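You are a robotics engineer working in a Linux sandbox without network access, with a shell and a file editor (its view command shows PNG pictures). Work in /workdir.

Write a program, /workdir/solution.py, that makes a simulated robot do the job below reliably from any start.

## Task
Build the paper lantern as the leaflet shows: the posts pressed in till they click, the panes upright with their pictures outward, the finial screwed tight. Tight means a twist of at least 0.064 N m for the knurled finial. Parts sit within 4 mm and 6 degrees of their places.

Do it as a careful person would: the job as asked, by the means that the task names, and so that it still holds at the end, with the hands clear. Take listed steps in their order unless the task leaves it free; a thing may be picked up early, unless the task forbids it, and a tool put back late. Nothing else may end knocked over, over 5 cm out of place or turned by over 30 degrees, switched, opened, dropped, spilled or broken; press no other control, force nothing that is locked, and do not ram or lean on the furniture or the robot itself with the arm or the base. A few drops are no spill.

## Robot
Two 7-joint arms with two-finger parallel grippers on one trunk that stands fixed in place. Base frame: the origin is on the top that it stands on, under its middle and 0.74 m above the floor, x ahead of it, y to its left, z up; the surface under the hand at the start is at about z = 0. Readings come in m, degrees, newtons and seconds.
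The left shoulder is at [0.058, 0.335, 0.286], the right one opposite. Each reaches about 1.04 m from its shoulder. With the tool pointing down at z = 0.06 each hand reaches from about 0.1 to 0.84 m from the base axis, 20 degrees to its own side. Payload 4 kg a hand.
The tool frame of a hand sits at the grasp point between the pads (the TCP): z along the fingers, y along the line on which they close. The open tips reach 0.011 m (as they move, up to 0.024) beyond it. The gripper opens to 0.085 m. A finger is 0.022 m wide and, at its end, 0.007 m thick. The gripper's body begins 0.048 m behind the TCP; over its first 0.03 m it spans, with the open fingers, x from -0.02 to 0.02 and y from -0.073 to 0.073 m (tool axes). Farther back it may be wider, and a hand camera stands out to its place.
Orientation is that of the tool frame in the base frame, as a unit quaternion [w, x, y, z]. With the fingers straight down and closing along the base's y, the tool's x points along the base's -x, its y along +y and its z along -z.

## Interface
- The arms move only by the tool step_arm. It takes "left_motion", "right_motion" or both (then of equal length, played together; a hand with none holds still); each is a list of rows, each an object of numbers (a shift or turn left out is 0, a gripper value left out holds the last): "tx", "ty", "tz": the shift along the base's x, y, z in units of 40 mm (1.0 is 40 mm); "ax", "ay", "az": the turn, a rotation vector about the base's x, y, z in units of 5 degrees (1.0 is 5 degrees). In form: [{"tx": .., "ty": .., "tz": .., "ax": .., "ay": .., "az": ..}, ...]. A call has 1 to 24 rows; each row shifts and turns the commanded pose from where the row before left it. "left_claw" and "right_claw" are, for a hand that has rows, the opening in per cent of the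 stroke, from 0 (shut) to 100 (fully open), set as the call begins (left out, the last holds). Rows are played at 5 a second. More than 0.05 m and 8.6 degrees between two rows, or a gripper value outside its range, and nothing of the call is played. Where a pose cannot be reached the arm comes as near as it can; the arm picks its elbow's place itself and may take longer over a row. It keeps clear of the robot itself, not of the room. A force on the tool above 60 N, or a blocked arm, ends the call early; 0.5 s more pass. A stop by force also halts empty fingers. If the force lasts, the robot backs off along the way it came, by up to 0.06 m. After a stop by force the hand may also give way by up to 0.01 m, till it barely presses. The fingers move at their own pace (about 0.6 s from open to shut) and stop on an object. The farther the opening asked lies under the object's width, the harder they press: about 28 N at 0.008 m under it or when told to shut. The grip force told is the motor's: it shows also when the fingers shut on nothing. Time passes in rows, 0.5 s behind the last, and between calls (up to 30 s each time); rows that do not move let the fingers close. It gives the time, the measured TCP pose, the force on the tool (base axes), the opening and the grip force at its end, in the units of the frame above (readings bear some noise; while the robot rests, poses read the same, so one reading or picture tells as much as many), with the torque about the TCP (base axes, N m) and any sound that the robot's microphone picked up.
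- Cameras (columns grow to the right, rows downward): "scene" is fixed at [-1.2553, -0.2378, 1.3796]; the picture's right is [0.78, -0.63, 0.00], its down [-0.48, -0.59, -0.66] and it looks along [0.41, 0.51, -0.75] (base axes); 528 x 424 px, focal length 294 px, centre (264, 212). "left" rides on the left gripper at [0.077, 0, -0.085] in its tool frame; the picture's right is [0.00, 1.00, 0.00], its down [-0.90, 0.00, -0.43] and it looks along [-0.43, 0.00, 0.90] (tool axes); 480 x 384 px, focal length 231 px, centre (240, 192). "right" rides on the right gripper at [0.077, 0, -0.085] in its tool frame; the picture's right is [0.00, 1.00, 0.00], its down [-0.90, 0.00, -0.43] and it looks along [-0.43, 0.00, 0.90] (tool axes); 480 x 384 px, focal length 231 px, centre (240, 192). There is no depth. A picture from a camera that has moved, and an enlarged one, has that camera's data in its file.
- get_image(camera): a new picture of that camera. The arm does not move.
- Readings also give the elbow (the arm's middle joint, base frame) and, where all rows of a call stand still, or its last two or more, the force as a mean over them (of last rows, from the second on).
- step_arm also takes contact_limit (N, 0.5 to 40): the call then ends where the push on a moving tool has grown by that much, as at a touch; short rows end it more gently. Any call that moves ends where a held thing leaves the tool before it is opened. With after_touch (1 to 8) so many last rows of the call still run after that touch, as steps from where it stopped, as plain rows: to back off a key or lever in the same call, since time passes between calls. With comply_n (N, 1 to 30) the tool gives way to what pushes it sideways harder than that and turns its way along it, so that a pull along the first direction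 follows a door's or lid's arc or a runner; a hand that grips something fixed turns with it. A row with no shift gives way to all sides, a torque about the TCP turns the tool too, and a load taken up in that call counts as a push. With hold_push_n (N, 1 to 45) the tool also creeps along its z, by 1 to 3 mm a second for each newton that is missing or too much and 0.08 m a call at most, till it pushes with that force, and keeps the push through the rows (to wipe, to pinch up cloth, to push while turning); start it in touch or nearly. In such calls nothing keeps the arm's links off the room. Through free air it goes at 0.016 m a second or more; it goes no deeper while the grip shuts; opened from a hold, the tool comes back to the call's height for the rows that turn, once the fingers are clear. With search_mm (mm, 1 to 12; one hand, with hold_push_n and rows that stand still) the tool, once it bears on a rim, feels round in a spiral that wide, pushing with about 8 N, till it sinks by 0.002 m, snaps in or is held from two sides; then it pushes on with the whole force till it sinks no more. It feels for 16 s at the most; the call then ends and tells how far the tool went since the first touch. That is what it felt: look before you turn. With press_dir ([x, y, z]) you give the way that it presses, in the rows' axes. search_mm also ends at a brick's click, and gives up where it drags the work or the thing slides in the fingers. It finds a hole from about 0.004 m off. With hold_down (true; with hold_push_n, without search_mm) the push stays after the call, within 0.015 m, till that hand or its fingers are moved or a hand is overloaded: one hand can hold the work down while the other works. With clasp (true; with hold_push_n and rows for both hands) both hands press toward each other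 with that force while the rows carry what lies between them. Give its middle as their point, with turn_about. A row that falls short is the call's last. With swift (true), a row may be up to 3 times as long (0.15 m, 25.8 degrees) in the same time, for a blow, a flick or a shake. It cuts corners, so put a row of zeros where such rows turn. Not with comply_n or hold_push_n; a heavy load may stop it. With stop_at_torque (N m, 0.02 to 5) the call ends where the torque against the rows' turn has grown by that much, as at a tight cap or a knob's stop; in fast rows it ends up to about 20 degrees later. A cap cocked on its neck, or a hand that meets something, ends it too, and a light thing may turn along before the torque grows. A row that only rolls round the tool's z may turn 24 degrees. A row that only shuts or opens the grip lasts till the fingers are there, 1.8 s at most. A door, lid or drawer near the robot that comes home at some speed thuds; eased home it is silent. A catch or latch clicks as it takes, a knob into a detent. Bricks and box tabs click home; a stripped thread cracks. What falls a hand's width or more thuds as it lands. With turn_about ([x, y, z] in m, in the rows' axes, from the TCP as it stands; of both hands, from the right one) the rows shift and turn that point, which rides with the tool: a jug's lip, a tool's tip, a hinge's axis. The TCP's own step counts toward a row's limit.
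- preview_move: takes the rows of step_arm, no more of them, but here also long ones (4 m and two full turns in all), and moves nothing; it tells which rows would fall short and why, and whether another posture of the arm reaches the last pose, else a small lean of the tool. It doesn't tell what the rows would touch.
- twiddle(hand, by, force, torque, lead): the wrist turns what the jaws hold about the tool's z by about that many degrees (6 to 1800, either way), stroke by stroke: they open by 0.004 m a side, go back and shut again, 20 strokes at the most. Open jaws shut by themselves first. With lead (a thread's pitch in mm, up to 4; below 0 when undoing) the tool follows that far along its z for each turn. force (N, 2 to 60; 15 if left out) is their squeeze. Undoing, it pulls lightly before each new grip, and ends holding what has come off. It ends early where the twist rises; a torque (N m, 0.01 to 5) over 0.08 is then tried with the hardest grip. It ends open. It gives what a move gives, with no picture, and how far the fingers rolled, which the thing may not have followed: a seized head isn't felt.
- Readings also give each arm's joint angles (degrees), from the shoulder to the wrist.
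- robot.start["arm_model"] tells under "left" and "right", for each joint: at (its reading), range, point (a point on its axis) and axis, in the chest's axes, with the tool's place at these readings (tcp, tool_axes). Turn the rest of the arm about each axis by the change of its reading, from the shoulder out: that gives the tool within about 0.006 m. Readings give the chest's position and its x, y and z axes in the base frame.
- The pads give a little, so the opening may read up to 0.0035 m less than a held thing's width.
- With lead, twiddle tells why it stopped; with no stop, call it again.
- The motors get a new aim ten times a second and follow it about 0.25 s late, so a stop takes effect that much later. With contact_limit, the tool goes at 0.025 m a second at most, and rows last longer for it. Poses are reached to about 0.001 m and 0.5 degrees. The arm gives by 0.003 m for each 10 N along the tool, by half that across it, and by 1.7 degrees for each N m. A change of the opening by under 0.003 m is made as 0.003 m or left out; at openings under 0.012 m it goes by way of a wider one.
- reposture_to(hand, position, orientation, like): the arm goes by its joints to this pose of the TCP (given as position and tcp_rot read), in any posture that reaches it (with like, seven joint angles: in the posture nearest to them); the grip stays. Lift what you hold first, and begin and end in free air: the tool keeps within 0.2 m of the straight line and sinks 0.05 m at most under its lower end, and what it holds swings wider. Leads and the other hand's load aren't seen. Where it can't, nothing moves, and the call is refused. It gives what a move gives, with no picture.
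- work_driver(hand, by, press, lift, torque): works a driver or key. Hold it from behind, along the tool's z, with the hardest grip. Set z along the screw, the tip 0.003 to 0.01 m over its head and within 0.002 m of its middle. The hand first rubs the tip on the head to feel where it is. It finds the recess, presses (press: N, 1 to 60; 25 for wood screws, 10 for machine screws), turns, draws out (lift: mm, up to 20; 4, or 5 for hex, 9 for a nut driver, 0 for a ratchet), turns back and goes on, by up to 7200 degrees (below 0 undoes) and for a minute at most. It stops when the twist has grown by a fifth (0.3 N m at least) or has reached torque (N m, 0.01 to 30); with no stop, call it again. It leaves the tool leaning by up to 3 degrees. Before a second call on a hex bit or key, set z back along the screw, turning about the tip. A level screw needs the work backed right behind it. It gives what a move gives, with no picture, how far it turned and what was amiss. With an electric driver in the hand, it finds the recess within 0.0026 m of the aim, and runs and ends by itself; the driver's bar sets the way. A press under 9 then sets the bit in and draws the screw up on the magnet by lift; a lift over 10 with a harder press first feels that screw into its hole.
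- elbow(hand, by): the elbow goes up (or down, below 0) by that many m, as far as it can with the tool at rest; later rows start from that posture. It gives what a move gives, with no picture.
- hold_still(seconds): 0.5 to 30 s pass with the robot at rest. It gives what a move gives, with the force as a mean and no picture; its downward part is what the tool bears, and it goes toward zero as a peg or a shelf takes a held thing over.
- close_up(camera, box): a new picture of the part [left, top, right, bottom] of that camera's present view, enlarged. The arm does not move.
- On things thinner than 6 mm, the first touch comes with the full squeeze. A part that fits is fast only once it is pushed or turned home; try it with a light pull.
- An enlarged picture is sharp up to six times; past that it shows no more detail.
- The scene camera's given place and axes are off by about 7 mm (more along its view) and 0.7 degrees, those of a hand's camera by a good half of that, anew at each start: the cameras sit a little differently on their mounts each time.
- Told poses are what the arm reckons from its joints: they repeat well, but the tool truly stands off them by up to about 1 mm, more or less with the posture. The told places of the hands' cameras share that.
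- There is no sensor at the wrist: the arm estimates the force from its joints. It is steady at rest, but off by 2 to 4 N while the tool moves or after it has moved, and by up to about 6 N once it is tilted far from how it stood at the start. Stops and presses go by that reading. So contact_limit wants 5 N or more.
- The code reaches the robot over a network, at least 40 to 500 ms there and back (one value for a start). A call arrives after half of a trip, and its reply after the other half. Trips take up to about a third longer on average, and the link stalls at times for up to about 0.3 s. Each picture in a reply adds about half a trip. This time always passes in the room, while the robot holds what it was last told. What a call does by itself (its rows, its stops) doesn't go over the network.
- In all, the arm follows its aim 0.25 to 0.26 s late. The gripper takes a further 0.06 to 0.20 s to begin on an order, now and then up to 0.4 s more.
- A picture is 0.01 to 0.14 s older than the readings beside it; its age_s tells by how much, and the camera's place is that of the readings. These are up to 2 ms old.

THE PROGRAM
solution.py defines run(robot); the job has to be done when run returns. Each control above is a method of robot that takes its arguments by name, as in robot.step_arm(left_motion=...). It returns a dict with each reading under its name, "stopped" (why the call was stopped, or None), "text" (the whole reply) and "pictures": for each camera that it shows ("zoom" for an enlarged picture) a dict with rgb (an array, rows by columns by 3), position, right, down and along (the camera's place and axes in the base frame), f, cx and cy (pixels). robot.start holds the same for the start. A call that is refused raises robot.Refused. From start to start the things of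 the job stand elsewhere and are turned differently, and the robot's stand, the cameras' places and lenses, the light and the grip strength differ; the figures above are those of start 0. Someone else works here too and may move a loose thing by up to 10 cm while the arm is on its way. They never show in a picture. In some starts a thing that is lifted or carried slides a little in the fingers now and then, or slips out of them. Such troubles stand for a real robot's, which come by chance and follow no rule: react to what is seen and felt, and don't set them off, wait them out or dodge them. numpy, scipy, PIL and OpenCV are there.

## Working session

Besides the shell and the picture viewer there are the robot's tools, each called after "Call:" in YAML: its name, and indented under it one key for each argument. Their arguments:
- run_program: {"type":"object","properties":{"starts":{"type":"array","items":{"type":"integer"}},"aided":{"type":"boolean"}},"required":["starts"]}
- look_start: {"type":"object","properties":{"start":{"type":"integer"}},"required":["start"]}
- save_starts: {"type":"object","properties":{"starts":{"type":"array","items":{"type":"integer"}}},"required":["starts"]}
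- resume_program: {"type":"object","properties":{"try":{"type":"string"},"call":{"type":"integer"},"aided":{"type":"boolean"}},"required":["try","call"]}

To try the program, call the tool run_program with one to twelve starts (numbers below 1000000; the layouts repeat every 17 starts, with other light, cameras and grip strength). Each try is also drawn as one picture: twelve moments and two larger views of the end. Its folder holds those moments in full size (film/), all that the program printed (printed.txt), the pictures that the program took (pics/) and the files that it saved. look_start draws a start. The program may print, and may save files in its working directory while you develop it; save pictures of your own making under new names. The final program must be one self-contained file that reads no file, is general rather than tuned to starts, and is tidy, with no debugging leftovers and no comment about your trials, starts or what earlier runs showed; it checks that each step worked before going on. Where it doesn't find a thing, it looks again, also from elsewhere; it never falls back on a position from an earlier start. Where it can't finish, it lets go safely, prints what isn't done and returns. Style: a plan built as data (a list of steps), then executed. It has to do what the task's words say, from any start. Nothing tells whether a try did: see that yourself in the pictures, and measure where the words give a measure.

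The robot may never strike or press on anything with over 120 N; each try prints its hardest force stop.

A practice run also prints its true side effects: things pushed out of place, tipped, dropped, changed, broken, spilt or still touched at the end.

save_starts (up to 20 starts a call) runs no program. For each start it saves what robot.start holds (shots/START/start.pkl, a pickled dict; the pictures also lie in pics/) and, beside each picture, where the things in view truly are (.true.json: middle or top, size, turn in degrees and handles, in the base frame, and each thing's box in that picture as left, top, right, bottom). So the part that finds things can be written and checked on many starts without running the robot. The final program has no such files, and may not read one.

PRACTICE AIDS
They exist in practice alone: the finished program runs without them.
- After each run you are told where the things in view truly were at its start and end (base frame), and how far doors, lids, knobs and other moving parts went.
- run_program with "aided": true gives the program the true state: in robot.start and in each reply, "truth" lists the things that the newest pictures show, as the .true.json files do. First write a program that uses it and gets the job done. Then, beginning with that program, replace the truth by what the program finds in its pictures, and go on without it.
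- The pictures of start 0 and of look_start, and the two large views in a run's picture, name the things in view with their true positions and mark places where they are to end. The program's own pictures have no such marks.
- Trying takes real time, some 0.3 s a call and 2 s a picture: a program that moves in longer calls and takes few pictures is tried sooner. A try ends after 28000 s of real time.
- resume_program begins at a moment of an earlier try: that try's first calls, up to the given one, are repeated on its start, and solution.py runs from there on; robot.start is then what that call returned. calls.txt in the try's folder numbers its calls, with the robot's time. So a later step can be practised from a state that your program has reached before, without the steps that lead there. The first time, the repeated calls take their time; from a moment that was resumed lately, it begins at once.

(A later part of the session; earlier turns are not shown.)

```bash
cd /workdir && cat src/00_head.py src/10_shapes.py
```

```text
"""Builds the paper lantern: posts, tea light, panes, roof and finial.

The hand cameras find every part by its colour and outline and measure it again in the
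fingers. The job is a list of steps; each step is checked before the next one begins.
Lengths are in metres, angles in degrees, poses are 4 x 4 matrices in the base frame.
"""
import collections
import contextlib
import dataclasses
import functools
import heapq
import itertools
import math

import cv2
import numpy as np
from scipy.ndimage import gaussian_filter, map_coordinates
from scipy.spatial import ConvexHull
from scipy.spatial.transform import Rotation
from scipy.special import expit

MM = 0.001
UP = np.array([0.0, 0.0, 1.0])
WORK_CENTRE, WORK_RADIUS = np.array([0.3, 0.0, 0.0]), 0.58
STROKE = 0.085
STILL = {"tx": 0.0}


class Trouble(Exception):
    """An action did not turn out as it should."""


class NoGrasp(Trouble):
    """No hand can take a part from where it is to where it should go."""


# ---------------------------------------------------------------- poses

def shift(x=0.0, y=0.0, z=0.0):
    pose = np.eye(4)
    pose[:3, 3] = x, y, z
    return pose


def turn(x=0.0, y=0.0, z=0.0):
    """A turn by a rotation vector in degrees."""
    pose = np.eye(4)
    pose[:3, :3] = cv2.Rodrigues(np.radians([x, y, z]))[0]
    return pose


def inverse(pose):
    back = np.eye(4)
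    back[:3, :3] = pose[:3, :3].T
    back[:3, 3] = -pose[:3, :3].T @ pose[:3, 3]
    return back


def apply(pose, points):
    return np.asarray(points, float) @ pose[:3, :3].T + pose[:3, 3]


def unit(vector):
    return vector / np.maximum(np.linalg.norm(vector, axis=-1, keepdims=True), 1e-12)


def wrap(angle, period=360.0):
    return (angle + period / 2) % period - period / 2


def azimuth(vector):
    return math.degrees(math.atan2(vector[1], vector[0]))


def angle_between(a, b):
    return math.degrees(math.acos(np.clip(unit(a) @ unit(b), -1.0, 1.0)))


def difference(start, end):
    """The shift and the turn (base axes) that lead from one pose to another."""
    spin = Rotation.from_matrix(end[:3, :3] @ start[:3, :3].T).as_rotvec(degrees=True)
    return end[:3, 3] - start[:3, 3], spin


def moved(pose, offset=(0, 0, 0), spin=(0, 0, 0)):
    """The pose shifted along, and turned in place about, the base axes."""
    result = turn(*spin) @ pose
    result[:3, 3] = pose[:3, 3] + offset
    return result


def raised(pose, height):
    return moved(pose, height * UP)


def at_height(pose, z):
    return raised(pose, z - pose[2, 3])


def gap(a, b):
    """Distance and angle between two poses."""
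    offset, spin = difference(a, b)
    return np.linalg.norm(offset), np.linalg.norm(spin)


def pointing_down(heading, lean=0.0):
    """Tool axes with the camera looking toward heading; lean turns its view downward."""
    return turn(z=heading) @ turn(y=180.0 + lean)


class Frame:
    """A pose that may ride on another frame."""

    def __init__(self, pose=None, carrier=None):
        self.pose, self.carrier = pose, carrier

    @property
    def world(self):
        return self.pose if self.carrier is None else self.carrier.world @ self.pose

    def attach(self, carrier):
        """Changes the carrier and stays in place."""
        self.pose = self.world if carrier is None else inverse(carrier.world) @ self.world
        self.carrier = carrier


def set_poses(frames, poses):
    for frame, pose in zip(frames, poses):
        frame.pose = pose


# ---------------------------------------------------------------- shapes

class Solid:
    """A convex body. Its paint names the colour that lies within its outline."""

    def __init__(self, corners, paint=None):
        hull = ConvexHull(corners)
        self.corners, self.paint = hull.points[hull.vertices], paint
        self.planes = np.unique(hull.equations.round(7), axis=0)
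        face, corner = np.nonzero(hull.neighbors > np.arange(len(hull.neighbors))[:, None])
        self.ends = hull.points[hull.simplices[face[:, None], (corner[:, None] + [1, 2]) % 3]]
        self.faces = hull.equations[np.stack([face, hull.neighbors[face, corner]], axis=1)]

    def distance(self, points):
        """How far the points lie outside, at least; below 0 inside."""
        return (points @ self.planes[:, :3].T + self.planes[:, 3]).max(axis=-1)

    def entry(self, eye, rays):
        """At which multiple of each ray it enters the body; infinite where it does not."""
        height = self.planes[:, :3] @ eye + self.planes[:, 3]
        slope = rays @ self.planes[:, :3].T
        crossing = -height / np.where(np.abs(slope) < 1e-9, 1e-9, slope)
        falling = slope <= -1e-9
        near = np.where(falling, crossing, -np.inf).max(axis=-1)
        far = np.where(falling, np.inf, crossing).min(axis=-1)
        return np.where((near < far) & (near > 0), near, np.inf)

    def dots(self, spacing):
        """Points along all its edges."""
        counts = np.ceil(np.linalg.norm(self.ends[:, 1] - self.ends[:, 0], axis=1) / spacing).astype(int)
        return np.vstack([self.corners] + [np.linspace(*ends, n + 1)[1:-1] for ends, n in zip(self.ends, counts)])

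    def outline(self, eye):
        """The edges that bound the body as seen from the eye."""
        facing = self.faces[..., :3] @ eye + self.faces[..., 3] > 0
        return self.ends[facing[:, 0] != facing[:, 1]]


def block(x, y, z, paint=None):
    """A box from three ranges in mm; a single number is a half width."""
    ranges = [(-r, r) if np.isscalar(r) else r for r in (x, y, z)]
    return Solid(np.array(list(itertools.product(*ranges))) * MM, paint)


def stack(levels, paint=None, sides=4):
    """A square or round body from (height, half width) levels in mm."""
    angles = np.radians((np.arange(sides) + 0.5) * 360 / sides)
    ring = np.column_stack([np.cos(angles), np.sin(angles)]) / (math.sqrt(0.5) if sides == 4 else 1)
    return Solid([np.append(xy * half, z) * MM for z, half in levels for xy in ring], paint)


def disc(height, radius):
    """A round, flat mark."""
    return stack([(height, radius), (height + 0.05, radius)], sides=24)


def placed(solid, pose):
    return Solid(apply(pose, solid.corners), solid.paint)


def limb(start, end, radius):
    """A round rod between two points."""
    balls = radius * 1.06 * unit(np.array([d for d in itertools.product((-1, 0, 1), repeat=3) if any(d)]))
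    return Solid(np.vstack([start + balls, end + balls]))


class Thing(Frame):
    """A rigid thing: its solids, the flat marks on them and after how many degrees it repeats."""

    def __init__(self, name, solids, marks=(), period=360.0):
        super().__init__()
        self.name, self.solids, self.marks, self.period = name, solids, list(marks), period
        self.paint = solids[0].paint
        self.corners = np.vstack([solid.corners for solid in solids])
        self.centre = (self.corners.min(0) + self.corners.max(0)) / 2
        self.radius = np.linalg.norm(self.corners - self.centre, axis=1).max()
        self.rests = [np.eye(4)]
        self.last_seen, self.askew = None, False

    @property
    def extent(self):
        return apply(self.world, self.corners)

    @property
    def middle(self):
        return apply(self.world, self.centre)

    @property
    def holder(self):
        return self.carrier if isinstance(self.carrier, Hand) else None

    @property
    def upright(self):
        return self.world[2, 2] > 0.9

    def forget(self):
        """Gives up the thing's pose; where it was last stays as a hint."""
        if self.pose is not None:
            self.last_seen, self.pose, self.carrier = self.middle * [1, 1, 0], None, None

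    def distance(self, points):
        local = apply(inverse(self.world), points)
        return np.min([solid.distance(local) for solid in self.solids], axis=0)

    def entry(self, eye, rays):
        back = inverse(self.world)
        eye, rays = apply(back, eye), rays @ back[:3, :3].T
        return np.min([solid.entry(eye, rays) for solid in self.solids], axis=0)


@dataclasses.dataclass(eq=False)
class Grasp:
    """A way to hold a part."""

    pose: np.ndarray     # of the tool, in the part's frame
    width: float         # of the part between the pads
    price: float         # 0 for the firmest hold
    clasp: float = 0.0   # the opening to ask for; near the width, the grip is gentle
    plunge: float = 0.0  # how much deeper the fingers feel their way before they shut

    @property
    def open_width(self):
        return min(self.width + 0.022, STROKE)


def grasps_of(width, holds, headings, leans=range(-90, 91, 15), **manner):
    """Grasps from lengths in mm.

    A hold is a point (y, z) that the fingers point at, and the depth by which their tips reach
    beyond it. The first hold is the firmest.
    """
    return [Grasp(shift(0, y * MM, z * MM) @ pointing_down(heading, lean)
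                  @ shift(z=depth * MM - tip_reach(width * MM)), width * MM, 0.4 * rank, **manner)
            for heading in headings for lean in leans for rank, (y, z, depth) in enumerate(holds)]


class Part(Thing):
    """A thing to be fitted.

    It has grasps to fit it with, and passing ones that leave those free for the other hand.
    On the table it rests at one of its tilts. A pane is doubtful while its picture has not been seen.
    """

    def __init__(self, name, solids, period, tilts, grasps, passing=(), marks=()):
        super().__init__(name, solids, marks, period)
        self.grasps, self.passing = grasps, list(passing)
        self.steep_grasps = [grasp for grasp in grasps if grasp.pose[2, 2] < -0.999]
        self.rests = [self.resting(tilt) for tilt in tilts]
        self.grasp, self.slipped, self.doubtful = None, False, False

    @property
    def ready(self):
        """Whether a hand holds it as it is to be fitted."""
        return self.holder is not None and self.grasp in self.grasps and not self.doubtful

    def resting(self, tilt):
        pose = turn(y=tilt) @ shift(*-self.centre)
        return raised(pose, -apply(pose, self.corners)[:, 2].min())


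def fixed(name, solids, pose=np.eye(4)):
    thing = Thing(name, solids)
    thing.pose = pose
    return thing


# Each part has its origin under its middle. The lantern's x points away from the white mark,
# a pane's x away from its picture.
SOCKETS = [shift(x * MM, y * MM, 14 * MM) for x in (45, -45) for y in (45, -45)]
TEA_LIGHT_PLACE = shift(z=20 * MM)
PANE_PLACES = {side: turn(z=angle) @ shift(-45 * MM, 0, 26 * MM)
               for side, angle in (("front", 0), ("right", 90), ("back", 180), ("left", -90))}
ROOF_PLACE = shift(z=124 * MM)
FINIAL_LOOSE, FINIAL_HOME = shift(z=54 * MM), shift(z=48 * MM)
POST_SLOTS = [shift(x * MM, y * MM, 10 * MM) for x in (30, -30) for y in (30, -30)]
PANE_SLOTS = [shift(x * MM, y * MM, 6 * MM) for x in (39.7, -39.7) for y in (58, -58)]
SQUARE, ROUND = range(0, 360, 90), range(0, 360, 30)


def make_base():
    flat = (26.0, 26.05)
    marks = [block((-65.5, -55.5), 25, flat, "white"), disc(26, 20.5)]
    marks += [placed(block(6, 6, flat), at_height(socket, 0)) for socket in SOCKETS]
    return Thing("base", [block(66, 66, (0, 26), "brown")], marks, period=90)


def make_post():
    solids = [stack([(12, 9), (110, 9), (118, 7.5)], "dark wood"),
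              block(5.5, 5.5, (0, 12), "light wood")]
    grasps = grasps_of(18, [(0, 98, 14), (0, 98, 5), (0, 98, -2)], SQUARE, range(-30, 31, 15))
    holds = [(0, z, depth) for depth in (6, 1) for z in (50, 34, 66, 22)]
    passing = grasps_of(18, holds, SQUARE, (-110, -90, -65, 65, 90, 110))
    return Part("post", solids, 90, (90,), grasps, passing)


def make_tea_light():
    solids = [stack([(0, 19.1), (18.4, 19.1)], "white", 24),
              stack([(18.4, 2.2), (26, 4.9), (38, 0.8)], "brass", 12)]
    grasps = grasps_of(38, [(0, 13, 5.5)], ROUND, clasp=33 * MM)
    return Part("tea light", solids, 1, (0, 90, 133), grasps, marks=[disc(18.4, 19.1)])


def make_pane(picture, paint):
    holds = [(0, 90, 14), (10, 90, 14), (-10, 90, 14), (0, 96, 9), (10, 96, 9), (-10, 96, 9)]
    grasps = grasps_of(2.4, holds, (90, -90), range(-60, 61, 15))
    passing = grasps_of(79.2, [(0, 52.25, 0), (0, 38, 0), (0, 66.5, 0)], (0, 180), (-90, 90),
                        clasp=75 * MM, plunge=5 * MM)
    passing += grasps_of(2.4, [(28, 52.25, 8), (-28, 52.25, 8)], (90, -90), (-120, -90, -60, 60, 90, 120))
    upside_down = shift(z=104.5 * MM) @ turn(x=180)
    passing += grasps + [dataclasses.replace(grasp, pose=upside_down @ grasp.pose) for grasp in grasps]
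    solids = [block(1.2, 39.6, (0, 104.5), paint)]
    return Part(f"{picture} pane", solids, 180, (90,), grasps, passing)


def make_roof():
    solids = [stack([(12.7, 58.2), (30.5, 16)], "orange"), block(61.8, 61.8, (0, 12.7), "wood"),
              block(15.8, 15.8, (29.5, 48)), stack([(48, 3), (56.5, 3)], "brass", 8)]
    return Part("roof", solids, 90, (0,), grasps_of(32, [(0, 41, 7.5), (0, 41, 4)], SQUARE))


def make_finial():
    solids = [stack([(0, 11.75), (15.2, 11.75)], "brass", 24),
              stack([(16, 3.5), (22.5, 6.7), (26, 5.7), (31.8, 0.9)], "brass", 16)]
    grasps = grasps_of(24, [(0, 8, 5.5), (0, 13, 3.5), (0, 9, 1.5)], ROUND)
    return Part("finial", solids, 1, (0, 90, 121), grasps, marks=[disc(15.2, 11.25)])


def make_post_rack():
    return Thing("post rack", [block(52, 52, (0, 22), "light wood")], period=90)


def make_pane_rack():
    return Thing("pane rack", [block(58, 108, (0, 22), "light wood")], period=180)


def make_leaflet():
    corners = [(x, y, z) for y in (-210, 210) for x, z in ((-96, 0), (96, 0), (0, 265))]
    return Thing("leaflet", [Solid(np.array(corners) * MM, "paper")], period=180)


def make_mast():
    return fixed("mast", [stack([(0, 54), (80, 54)], sides=12), block((-120, 78), 30, (75, 118)),
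                          block(22, 22, (100, 1000))])


def tip_reach(opening):
    """How far the finger tips reach beyond the TCP."""
    return float(np.interp(opening, [0, 0.02, 0.039, 0.06, STROKE], [24, 24, 22.4, 18.5, 11])) * MM


def gripper(opening):
    """The gripper's solids in the tool frame; the first two are its finger tips."""
    half, tip = opening / 2 / MM, tip_reach(opening) / MM
    knuckle = 61 + 13 * opening / STROKE
    finger = [(11, half, tip), (11, half + 7.5, tip), (11, half + 14, tip - 18),
              (11, half, tip - 38), (11, half + 14, tip - 38)]
    link = [(14, half + 4, tip - 36), (14, half + 17, tip - 30), (20, half + 33, tip - 46),
            (20, knuckle, -60), (20, knuckle, -95), (20, 10, -95), (20, 10, -55)]
    solids = [Solid([np.array([sx * x, sy * y, z]) * MM for x, y, z in part for sx in (-1, 1)])
              for part in (finger, link) for sy in (-1, 1)]
    return solids + [block(20, 38, (-80, -48)), stack([(-78, 39), (-170, 46)], sides=12),
                     block((-53, -35), 18, (-120, -80)), block((62, 98), 14, (-120, -79)),
                     block((30, 76), 46, (-156, -124))]


@functools.cache
def gripper_dots(millimetres):
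    """Points all over the hand at an opening, and the room that each of them wants."""
    solids = gripper(millimetres * MM) + [stack([(-170, 47), (-350, 47)], sides=10)]
    tips = np.vstack([solid.dots(5 * MM) for solid in solids[:2]])
    rest = np.vstack([solid.dots(11 * MM) for solid in solids[2:]])
    return np.vstack([tips, rest]), np.repeat([1.2 * MM, 5 * MM], [len(tips), len(rest)])


def room(points, obstacles):
    """How far each point is from the table and from the nearest obstacle."""
    gaps = points[:, 2].copy()
    for thing in obstacles:
        near = np.linalg.norm(points - thing.middle, axis=1) < thing.radius + 0.06
        if near.any():
            gaps[near] = np.minimum(gaps[near], thing.distance(points[near]))
    return gaps


def clearance(pose, opening, obstacles):
    """The room to spare around the whole hand, and around all but its finger tips."""
    points, wanted = gripper_dots(round(opening / MM))
    spare = room(apply(pose, points), obstacles) - wanted
    return spare.min(), spare[wanted > 2 * MM].min()
```

```bash
cd /workdir && cat src/20_sight.py
```

```text
# ---------------------------------------------------------------- pictures

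# Ranges of hue (degrees; red is 0, yellow -75), saturation and lightness (logarithmic; the
# table's lightness is 0), after the table's own colour has corrected the camera's cast.
PAINTS = {
    "table": ((125, 160), (0.15, 0.36), (-0.8, 0.5)),
    "brown": ((-50, -8), (0.09, 0.5), (-1.8, 0.45)),
    "dark wood": ((-60, 0), (0.06, 0.8), (-3.0, 0.25)),
    "light wood": ((-88, -49), (0.18, 0.6), (-0.7, 0.9)),
    "orange": ((-60, -28), (0.38, 1.1), (-1.0, 0.7)),
    "wood": ((-85, -5), (0.08, 1.1), (-3.0, 0.9)),
    "brass": ((-105, -58), (0.16, 2.5), (-3.0, 0.9)),
    "yellow": ((-95, -60), (0.52, 2.5), (-1.5, 0.9)),
    "red": ((-22, 16), (0.42, 2.0), (-1.6, 0.3)),
    "green": ((-175, -112), (0.18, 1.5), (-1.7, 0.4)),
    "blue": ((88, 124), (0.27, 1.5), (-1.7, 0.2)),
    "white": ((-360, 360), (-1, 0.13), (0.22, 2.0)),
    "paper": ((-360, 360), (-1, 0.15), (-0.45, 2.0)),
}
TABLE_CHROMA = np.array([-0.19, 0.14])
CLIPPED = 249


def told_camera(picture):
    """The camera's pose as the robot reckons it: x right, y down, z along the view."""
    pose = shift(*picture["position"])
    axes = np.column_stack([picture["right"], picture["down"], picture["along"]])
    pose[:3, :3] = Rotation.from_matrix(axes).as_matrix()
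    return pose


def tint(rgb, expected):
    """Red and blue against green, and lightness, all as logarithms.

    An overexposed channel is taken to be as bright as suits the expected red and blue.
    """
    logs, ideal = np.log(rgb + 8.0), np.array([expected[0], 0.0, expected[1]], np.float32)
    clipped = rgb > CLIPPED
    clipped &= ~clipped.all(axis=-1, keepdims=True)
    logs = np.where(clipped, (logs - ideal).max(axis=-1, keepdims=True) + ideal, logs)
    red, green, blue = np.moveaxis(logs, -1, 0)
    return np.stack([red - green, blue - green, (red + green + blue) / 3], axis=-1)


def within(value, limits, softness):
    return expit((value - limits[0]) / softness) * expit((limits[1] - value) / softness)


class View(Frame):
    """A picture with the pose of its camera and the parts of the robot that are in the way."""

    def __init__(self, picture, lens, robot_parts, table_tint=None):
        super().__init__(told_camera(picture))
        self.lens, self.robot_parts = lens, robot_parts
        self.rgb = picture["rgb"].astype(np.float32)
        self.size = np.array(self.rgb.shape[1::-1])
        self.focal = picture["f"]
        self.centre = np.array([picture["cx"], picture["cy"]]) - 0.5
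        self.table_tint = self.gauge_table(table_tint)
        self.maps = {}

    @property
    def camera(self):
        return self.world @ self.lens.pose

    @property
    def eye(self):
        return self.camera[:3, 3]

    def project(self, points):
        """The pixels and the depths of points."""
        local = apply(inverse(self.camera), points)
        depth = np.maximum(local[..., 2], 1e-3)
        return local[..., :2] / depth[..., None] * self.focal + self.centre, depth

    def rays(self, pixels):
        """The directions of pixels, each of depth 1."""
        flat = (pixels - self.centre) / self.focal
        return np.concatenate([flat, np.ones_like(flat[..., :1])], axis=-1) @ self.camera[:3, :3].T

    def coarse_rays(self, step=4):
        return self.rays(np.dstack(np.meshgrid(*(np.arange(step / 2, n, step) for n in self.size))))

    def shows(self, pixels, border=0):
        return ((pixels >= border) & (pixels <= self.size - 1 - border)).all(axis=-1)

    def gauge_table(self, known):
        """The table's tint: first the commonest bluish one before the robot, later its lightness anew."""
        tints = tint(cv2.blur(self.rgb, (3, 3))[2::4, 2::4], TABLE_CHROMA).reshape(-1, 3)
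        if known is None:
            rays = self.coarse_rays().reshape(-1, 3)
            ground = self.eye + rays * self.eye[2] / np.maximum(-rays[:, 2:], 1e-6)
            ours = np.linalg.norm(ground - WORK_CENTRE, axis=1) < 0.42
            bluish = tints[ours & (tints[:, 2] > 3.6) & (tints[:, 1] > tints[:, 0] + 0.05)]
            counts, *edges = np.histogram2d(bluish[:, 0], bluish[:, 1], 60, [[-0.6, 0.6]] * 2)
            peak = np.unravel_index(cv2.GaussianBlur(counts, (3, 3), 0).argmax(), counts.shape)
            chroma = [edges[0][peak[0]] + 0.01, edges[1][peak[1]] + 0.01]
            known = np.array([*chroma, np.median(bluish[:, 2])])
        alike = tints[(np.abs(tints - known) < [0.05, 0.05, 0.6]).all(axis=1)]
        if len(alike) < 0.08 * len(tints):
            return known
        return np.array([*known[:2], np.percentile(alike[:, 2], 60)])

    def likeness(self, rgb, paint):
        """From 0 to 1, how well colours match a paint."""
        hues, saturations, lights = PAINTS[paint]
        cast, hue = self.table_tint - [*TABLE_CHROMA, 0], math.radians(np.mean(hues))
        typical = np.clip(1.7 * saturations[0], 0, None) * np.array([math.cos(hue), math.sin(hue)])
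        red, blue, light = np.moveaxis(tint(rgb, typical + cast[:2]) - cast, -1, 0)
        match = (within(np.degrees(np.arctan2(blue, red)), hues, 2.5)
                 * within(np.hypot(red, blue), saturations, 0.018) * within(light, lights, 0.05))
        glaring = self.table_tint[2] > math.log(170)
        if paint in ("white", "paper") or (paint == "light wood" and glaring):
            match = np.maximum(match, expit((rgb.min(axis=-1) - 232) / 4))
        return match

    def map(self, paint):
        if paint not in self.maps:
            smooth = cv2.GaussianBlur(self.rgb, (0, 0), 0.6)
            self.maps[paint] = self.likeness(smooth, paint).astype(np.float32)
        return self.maps[paint]

    def depth_map(self, things):
        """How far the view is free of the robot and the things, at a quarter of the size."""
        if "robot" not in self.maps:
            rays = self.coarse_rays()
            self.maps["robot"] = np.min([p.entry(self.eye, rays) for p in self.robot_parts], axis=0)
        depths = [thing.entry(self.eye, self.coarse_rays()) for thing in things]
        nearest = np.min(depths + [self.maps["robot"]], axis=0)
        return cv2.erode(np.minimum(nearest, 9.0).astype(np.float32), np.ones((2, 2), np.uint8))


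def sample(image, pixels):
    """The image between its pixels; pixels is a table of (column, row) pairs."""
    return cv2.remap(image, pixels.astype(np.float32), None, cv2.INTER_LINEAR,
                     borderMode=cv2.BORDER_REPLICATE)


def evidence(views, depths, paint, points):
    """How much a table of points shows the paint in the views, and whether any view sees them."""
    total, seen = np.zeros(points.shape[:-1]), np.zeros(points.shape[:-1])
    for view, free in zip(views, depths):
        pixels, depth = view.project(points)
        visible = view.shows(pixels) & (sample(free, (pixels - 2) / 4) > depth - 4 * MM)
        total += visible * sample(view.map(paint), pixels)
        seen += visible
    return total / np.maximum(seen, 1), np.minimum(seen, 1)


def coverage(view, points, paint, others):
    """The share of the visible points that show a paint, and the share that is visible."""
    pixels, depth = view.project(points)
    visible = view.shows(pixels)
    for thing in view.robot_parts + list(others):
        visible &= thing.entry(view.eye, view.rays(pixels)) > depth - 1 * MM
    like = sample(view.map(paint), pixels[None])[0]
    return (like * visible).sum() / max(visible.sum(), 1), visible.mean()


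def search(views, thing, rest, centre, radius, others):
    """The best place, by colour, for a thing that rests in a given way; and its score up to 1.

    The thing is cut into a few level slices. Within a slice the views should agree on its
    paint, and around it on another one, best on the table's.
    """
    body = [solid for solid in thing.solids if solid.paint == thing.paint]
    corners = apply(rest, np.vstack([solid.corners for solid in body]))
    span = np.linalg.norm(corners[:, :2], axis=1).max()
    step = float(np.clip(span / 22, 2 * MM, 8 * MM))

    def plane(half):
        count = math.ceil(half / step)
        return np.dstack(np.meshgrid(*[np.arange(-count, count + 1) * step] * 2, [0.0]))

    grid, patch = plane(radius + span) + centre * [1, 1, 0], plane(span + 5 * step)

    def cut(z, yaw):
        local = apply(inverse(turn(z=yaw) @ rest), patch + z * UP)
        return np.float32(np.min([solid.distance(local) for solid in body], axis=0) < 0.3 * step)

    low, high = corners[:, 2].min(), corners[:, 2].max()
    areas = {z: cut(z, 10).sum() for z in low + (high - low) * np.array([0.1, 0.5, 0.9])}
    depths = [view.depth_map(others) for view in views]
    bare = 0.6 if apply(rest, thing.corners)[:, 2].min() < 3 * MM else 0.0
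    slices = {}
    for z in (z for z in areas if areas[z] > 0.8 * max(areas.values())):
        paint, seen = evidence(views, depths, thing.paint, grid + z * UP)
        table, _ = evidence(views, depths, "table", grid + z * UP)
        slices[z] = np.float32(paint ** 2), np.float32(np.maximum(paint ** 2, bare * (0.7 + 0.3 * seen - table) ** 2))
    near = np.linalg.norm(grid[..., :2] - centre[:2], axis=-1) <= radius
    period = thing.period if rest[2, 2] > 0.9 else 360.0
    best = (None, -1.0)
    for yaw in np.arange(0, period, np.clip(math.degrees(1.5 * step / span), 3, 15)):
        score = 0.0
        for z, (inner, outer) in slices.items():
            inside = cut(z, yaw)
            away = cv2.distanceTransform(np.uint8(1 - inside), cv2.DIST_L2, 3)
            around = np.float32((away > 1.5) & (away < 4.5))
            score = (score + cv2.filter2D(inner, -1, inside / inside.sum())
                     - cv2.filter2D(outer, -1, around / around.sum()))
        score = np.where(near, score / len(slices), -1.0)
        peak = np.unravel_index(score.argmax(), score.shape)
        if score[peak] > best[1]:
            best = shift(*grid[peak]) @ turn(z=yaw) @ rest, float(score[peak])
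    return best


def novelty(view, things):
    """From 0 to 1, how unlike each pixel is to the rest of the known surface that it should show."""
    rays = view.coarse_rays(3)
    depth = view.eye[2] / np.maximum(-rays[..., 2], 1e-6)
    surfaces = np.zeros(depth.shape, np.float32)
    solids = [placed(solid, thing.world) for thing in things for solid in thing.solids + thing.marks]
    for index, solid in enumerate(solids, 1):
        entry = solid.entry(view.eye, rays)
        nearer = entry < depth
        depth[nearer] = entry[nearer]
        top = view.eye[2] + entry[nearer] * rays[nearer, 2] > solid.corners[:, 2].max() - 0.1 * MM
        surfaces[nearer] = 2 * index + top
    surfaces = cv2.resize(surfaces, tuple(view.size), interpolation=cv2.INTER_NEAREST)
    tints = tint(cv2.GaussianBlur(view.rgb, (0, 0), 0.6), (0.0, 0.0))
    result = 1 - view.map("table")
    for surface in np.unique(surfaces[surfaces > 0]):
        colours = tints[surfaces == surface]
        away = (colours - np.median(colours, axis=0)) / [0.2, 0.25, 0.6]
        result[surfaces == surface] = 1 - np.exp(-(away ** 2).sum(axis=1))
    return result


class Stray:
    """The search, near a point, for a part that may lie in any attitude on any of the known things."""

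    def __init__(self, views, part, centre, radius, others, allowed):
        self.part, self.chance = part, np.random.default_rng(0)
        self.step = max(radius / 55, 1.5 * MM)
        ticks = np.arange(-radius, radius, self.step)
        ground = np.stack(np.meshgrid(ticks + centre[0], ticks + centre[1], [0.0], indexing="ij"), axis=-1)
        self.origin, sky = ground[0, 0, 0], centre + 100 * UP
        depths = [np.minimum(thing.entry(sky, ground[:, :, 0] - sky), 1) for thing in others]
        self.floor = cv2.erode(sky[2] * (1 - np.min(depths, axis=0)), np.ones((3, 3)))
        grid = ground + np.arange(0, 0.2, self.step)[:, None] * UP
        free = allowed(ground[:, :, 0])[..., None] & (grid[..., 2] > self.floor[..., None] - 2 * self.step)
        self.volumes = self.carve(views, grid, free, others)
        self.dots = np.vstack([solid.dots(8 * MM) for solid in part.solids]) - part.centre
        self.dots = self.chance.permutation(self.dots)[:160]
        self.probes = {paint: self.probe(paint) for paint in self.volumes}

    def carve(self, views, grid, free, others):
        """For each of the part's paints, where in space all views show it as something new."""
        paints = dict.fromkeys(solid.paint for solid in self.part.solids if solid.paint)
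        table = grid.reshape(len(grid), -1, 3)
        logs, count = np.zeros((len(paints), *table.shape[:2])), np.zeros(table.shape[:2])
        for view in views:
            pixels, depth = view.project(table)
            seen = view.shows(pixels) & (sample(view.depth_map(others), (pixels - 2) / 4) > depth - 8 * MM)
            new, count = novelty(view, others), count + seen
            blur = max(0.6, 1.2 * MM * view.focal / np.median(depth))
            for log, paint in zip(logs, paints):
                log += seen * np.log(0.02 + sample(cv2.GaussianBlur(new * view.map(paint), (0, 0), blur), pixels))
        volumes = np.exp((logs + np.log(0.1) * 0.3) / (count + 0.3)) * np.minimum(count / 2, 1) ** 2
        return {paint: gaussian_filter(np.float32(volume.reshape(free.shape) * free), 0.5)
                for paint, volume in zip(paints, volumes)}

    def probe(self, paint):
        """Points within the part's solid of a paint, and points around it."""
        solid = next(solid for solid in self.part.solids if solid.paint == paint)
        middle = (solid.corners.min(0) + solid.corners.max(0)) / 2
        rim = self.chance.permutation(solid.dots(4 * MM))[:40] - middle
        outward = rim / np.abs(rim).max(axis=0)
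        inside = rim - np.clip(rim * self.chance.uniform(0.2, 0.7, (len(rim), 1)), -8 * MM, 8 * MM)
        return np.array([inside, rim + 4 * MM * outward]) + middle - self.part.centre

    def cells(self, places, turns, points):
        """Where points of the part lie in the grid, for many poses; axis first."""
        return ((turns.as_matrix() @ points.T).transpose(1, 0, 2) + (places - self.origin).T[..., None]) / self.step

    def floor_at(self, cells):
        x, y = np.rint(cells[:2]).astype(int).clip(0, len(self.floor) - 1)
        return self.floor[x, y]

    def landed(self, places, turns):
        """The places raised or lowered until the part touches what is under it."""
        cells = self.cells(places, turns, self.dots)
        return places + (self.floor_at(cells) - cells[2] * self.step).max(axis=1)[:, None] * UP

    def scores(self, places, turns):
        """How well the volumes show the part in many poses; lying low counts for a little."""
        total = 2 * (self.floor_at((places - self.origin).T / self.step) - places[:, 2]).clip(-0.03, 0)
        for paint, volume in self.volumes.items():
            inside, around = (map_coordinates(volume, self.cells(places, turns, points), order=1).mean(axis=1)
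                              for points in self.probes[paint])
            total += (inside - 0.5 * around) * (1.0 if paint == self.part.paint else 0.3)
        return total

    def score(self, pose):
        return self.scores(apply(pose, [self.part.centre]), Rotation.from_matrix([pose[:3, :3]]))[0]

    def poses(self, count):
        """The best poses that differ from each other, found by a random search."""
        part, chance, tries = self.part, self.chance, 16000
        weights = np.float64(self.volumes[part.paint]) ** 2 + 1e-12
        cells = chance.choice(weights.size, tries, p=weights.ravel() / weights.sum())
        places = self.origin + self.step * np.transpose(np.unravel_index(cells, weights.shape))
        rests = np.array(part.rests)[chance.integers(len(part.rests), size=tries // 2), :3, :3]
        level = Rotation.from_rotvec(chance.uniform(0, 2 * np.pi, (len(rests), 1)) * UP) * Rotation.from_matrix(rests)
        turns = Rotation.from_quat(np.vstack([level.as_quat(), chance.normal(size=(len(rests), 4))]))
        places = self.landed(places, turns)
        best = np.argsort(-self.scores(places, turns))[:300]
        places, turns = places[best], turns[best]
        scores = self.scores(places, turns)
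        for width in np.geomspace(0.2, 0.02, 80):
            spins = chance.normal(0, width, places.shape)
            spins[:, :2] *= chance.integers(2, size=(len(spins), 1))
            new_turns = Rotation.from_rotvec(spins) * turns
            new_places = self.landed(places + chance.normal(0, width * part.radius / 2, places.shape), new_turns)
            new_scores = self.scores(new_places, new_turns)
            better = (new_scores > scores)[:, None]
            places, scores = np.where(better, new_places, places), np.maximum(new_scores, scores)
            turns = Rotation.from_quat(np.where(better, new_turns.as_quat(), turns.as_quat()))
        ends = self.cells(places, turns, part.radius * np.array([UP, -UP])) * self.step
        poses = []
        while len(poses) < count and scores.max() > 0.02:
            index = scores.argmax()
            spin = turns[int(index)].as_rotvec(degrees=True)
            poses.append(shift(*places[index]) @ turn(*spin) @ shift(*-part.centre))
            scores[np.linalg.norm(ends - ends[:, [index]], axis=0).max(axis=1) < 8 * MM] = 0
        return poses


class Outline:
    """Points on a thing's outline in one view, and the edges that the picture has near them."""

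    def __init__(self, view, thing, others, reach):
        self.view, self.thing = view, thing
        self.points, self.normals, paints = self.trace(others)
        self.count = len(self.points)
        if not self.count:
            return
        self.pixels, depth = view.project(apply(thing.world, self.points))
        self.scale = view.focal / np.median(depth)
        self.stride = max(1.0, reach * self.scale / 30)
        self.half = math.ceil(reach * self.scale / self.stride) + 2
        self.strength, self.offsets = self.scan(paints)

    def trace(self, others):
        """Visible points along the outline, with their outward directions in the picture."""
        view, pose = self.view, self.thing.world
        found = []
        for solid in self.thing.solids + self.thing.marks:
            ends = solid.outline(apply(inverse(pose), view.eye))
            pixels, depth = view.project(apply(pose, ends))
            run = pixels[:, 1] - pixels[:, 0]
            lengths = np.linalg.norm(run, axis=1) * (depth.min(axis=1) > 0.02)
            spacing = max(2.5, min(lengths.sum(), 1500) / 130)
            along = np.arange(spacing / 2, lengths.sum(), spacing)
            edge = np.searchsorted(np.cumsum(lengths), along)
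            share = 1 - (np.cumsum(lengths)[edge] - along) / lengths[edge]
            points = ends[edge, 0] + share[:, None] * (ends[edge, 1] - ends[edge, 0])
            normals = unit(run[edge, ::-1] * [1, -1])
            inward = view.project(apply(pose, solid.corners.mean(0)))[0] - pixels[edge, 0]
            normals *= -np.sign((normals * inward).sum(axis=1, keepdims=True))
            found.append((points, normals, np.full(len(points), solid.paint or "")))
        points, normals, paints = map(np.concatenate, zip(*found))
        pixels, depth = view.project(apply(pose, points))
        keep = view.shows(pixels, 4)
        beside = view.rays(pixels + normals * (0.4 * MM * view.focal / depth)[:, None])
        for other in view.robot_parts + others + [self.thing]:
            keep &= other.entry(view.eye, beside) > depth - 1.5 * MM
        for solid in self.thing.solids:
            behind = solid.entry(apply(inverse(pose), view.eye), beside @ pose[:3, :3]) < np.inf
            keep &= ~(behind & (paints == solid.paint))
        return points[keep], normals[keep], paints[keep]

    def scan(self, paints):
        """Strength and exact offset of the edges across each point, step by step."""
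        steps = np.arange(-self.half - 4, self.half + 5) * self.stride
        line = self.pixels[:, None] + steps[:, None] * self.normals[:, None]
        aside = self.normals[:, None, ::-1] * [1, -1]
        image = cv2.GaussianBlur(self.view.rgb, (0, 0), 0.55 * self.stride)
        colours = np.mean([sample(image, line + k * aside) for k in (-1, 0, 1)], axis=0)
        slope = np.linalg.norm(colours[:, 2:] - colours[:, :-2], axis=-1)
        before, slope, after = slope[:, 2:-4], slope[:, 3:-3], slope[:, 4:-2]
        contrast = slope / (colours[:, 4:-4].mean(axis=-1) + 40)
        strength = contrast ** 2 / (contrast ** 2 + 0.12 ** 2) * (slope >= np.maximum(before, after))
        for paint in set(paints) - {""}:
            like = self.view.likeness(colours[paints == paint], paint)
            inner = np.maximum(like[:, 1:-7], like[:, 2:-6])
            outer = np.minimum(like[:, 7:-1], like[:, 8:])
            strength[paints == paint] *= (0.25 + 0.75 * inner) * (1 - 0.55 * outer)
        strength[paints == ""] *= 0.7
        strength *= self.view.shows(line[:, 4:-4], 2)
        bend = np.maximum(2 * slope - before - after, 1e-6)
        return strength, steps[4:-4] + self.stride * np.clip((after - before) / bend / 2, -0.5, 0.5)

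    def motion(self):
        """How far each point has moved outward since it was traced, in pixels."""
        pixels, _ = self.view.project(apply(self.thing.world, self.points))
        return ((pixels - self.pixels) * self.normals).sum(axis=1)

    def gain(self, motions, slack):
        """The edge strength that each of several motions would come to lie on."""
        width = math.hypot(0.8, slack * self.scale / self.stride)
        kernel = np.exp(-0.5 * (np.arange(-12, 13) / width) ** 2)
        table = np.max([k * np.roll(np.pad(self.strength, ((0, 0), (12, 12))), i - 12, axis=1)
                        for i, k in enumerate(kernel)], axis=0)
        index = np.clip(np.rint(motions / self.stride).astype(int) + self.half + 12, 0, table.shape[1] - 1)
        return table[np.arange(self.count), index].sum(axis=1)

    def match(self, slack):
        """For each point the way to its edge, in pixels, and the trust in that edge."""
        misses = self.offsets - self.motion()[:, None]
        trust = self.strength * np.exp(-0.5 * (misses / math.hypot(0.8, slack * self.scale)) ** 2)
        best = np.arange(self.count), trust.argmax(axis=1)
        return misses[best], trust[best]


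class Unknown:
    """A frame whose pose is open by a spread (3 in mm, 3 in degrees) about a pivot.

    The first, rough search for edges ranges over roam times that spread.
    """

    def __init__(self, frame, spread, pivot=None, roam=1.0):
        self.frame, self.start, self.roam = frame, frame.pose, roam
        self.pivot = shift(*frame.pose[:3, 3]) if pivot is None else pivot
        self.spread = np.array(spread, float)
        self.set(np.zeros(6))

    def set(self, value):
        """Moves the frame; the value counts in spreads."""
        self.value, change = value, value * self.spread
        self.frame.pose = (self.pivot @ shift(*change[:3] * MM) @ turn(*change[3:])
                           @ inverse(self.pivot) @ self.start)

    def slopes(self, outlines):
        """How the outlines' points move with each of the six values."""
        def motion():
            return np.concatenate([outline.motion() for outline in outlines])
        value, now, columns = self.value, motion(), []
        for nudge in np.eye(6) * 0.01:
            self.set(value + nudge)
            columns.append((motion() - now) / 0.01 if nudge @ self.spread else 0 * now)
        self.set(value)
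        return np.column_stack(columns)


def scatter(outlines, unknown, slack):
    """Tries many values of an unknown and keeps the one that puts the outlines on most edges."""
    chance = np.random.default_rng(0)
    slopes = np.split(unknown.slopes(outlines), np.cumsum([o.count for o in outlines])[:-1])
    movers = [(o, s * unknown.roam) for o, s in zip(outlines, slopes) if np.abs(s).max() * unknown.roam > 0.7]
    best = np.zeros(6)
    for width, count in ((1.1, 2500), (0.35, 600), (0.12, 300)) if movers else ():
        tries = best + np.vstack([np.zeros(6), chance.normal(0, width, (count, 6))]) * (unknown.spread > 0)
        gains = sum(o.gain(o.motion() + tries @ s.T, slack) for o, s in movers)
        doubt = ((tries + unknown.value / unknown.roam) ** 2).sum(axis=1) * 0.004 * sum(o.count for o, _ in movers)
        best = tries[(gains - doubt).argmax()]
    unknown.set(unknown.value + best * unknown.roam)


def fit(views, things, unknowns, others=(), reach=6 * MM, slack=0.8 * MM):
    """Adjusts the unknowns until the things' outlines lie on the edges in the views.

    Gives for each thing the share of its visible outline that found an edge.
    """
    def trace(span):
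        everything = list(dict.fromkeys([*things, *others]))
        found = [Outline(view, thing, [t for t in everything if t is not thing], span)
                 for view in views for thing in things]
        return [outline for outline in found if outline.count >= 4]

    outlines = trace(reach)
    for unknown in unknowns if outlines else ():
        scatter(outlines, unknown, slack)
    for slacks in ((1.5 * slack, slack), (slack, slack / 2, slack / 3)):
        outlines = trace(4 * slack)
        if not outlines:
            break
        slopes = np.hstack([unknown.slopes(outlines) for unknown in unknowns])
        variance = np.concatenate([np.full(o.count, max(1.0, o.count / 16) * (0.1 + (0.15 * MM * o.scale) ** 2))
                                   for o in outlines])
        for now in slacks:
            misses, trust = map(np.concatenate, zip(*(outline.match(now) for outline in outlines)))
            weighted = slopes.T * trust / variance
            values = np.concatenate([unknown.value for unknown in unknowns])
            values = values + np.linalg.solve(weighted @ slopes + np.eye(len(values)), weighted @ misses - values)
            for unknown, value in zip(unknowns, values.reshape(-1, 6)):
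                unknown.set(value)
    support = {}
    for thing in things:
        trust = np.concatenate([[]] + [o.match(slack / 2)[1] for o in outlines if o.thing is thing])
        support[thing] = float((trust > 0.2).sum() / (len(trust) + 6))
    return support
```

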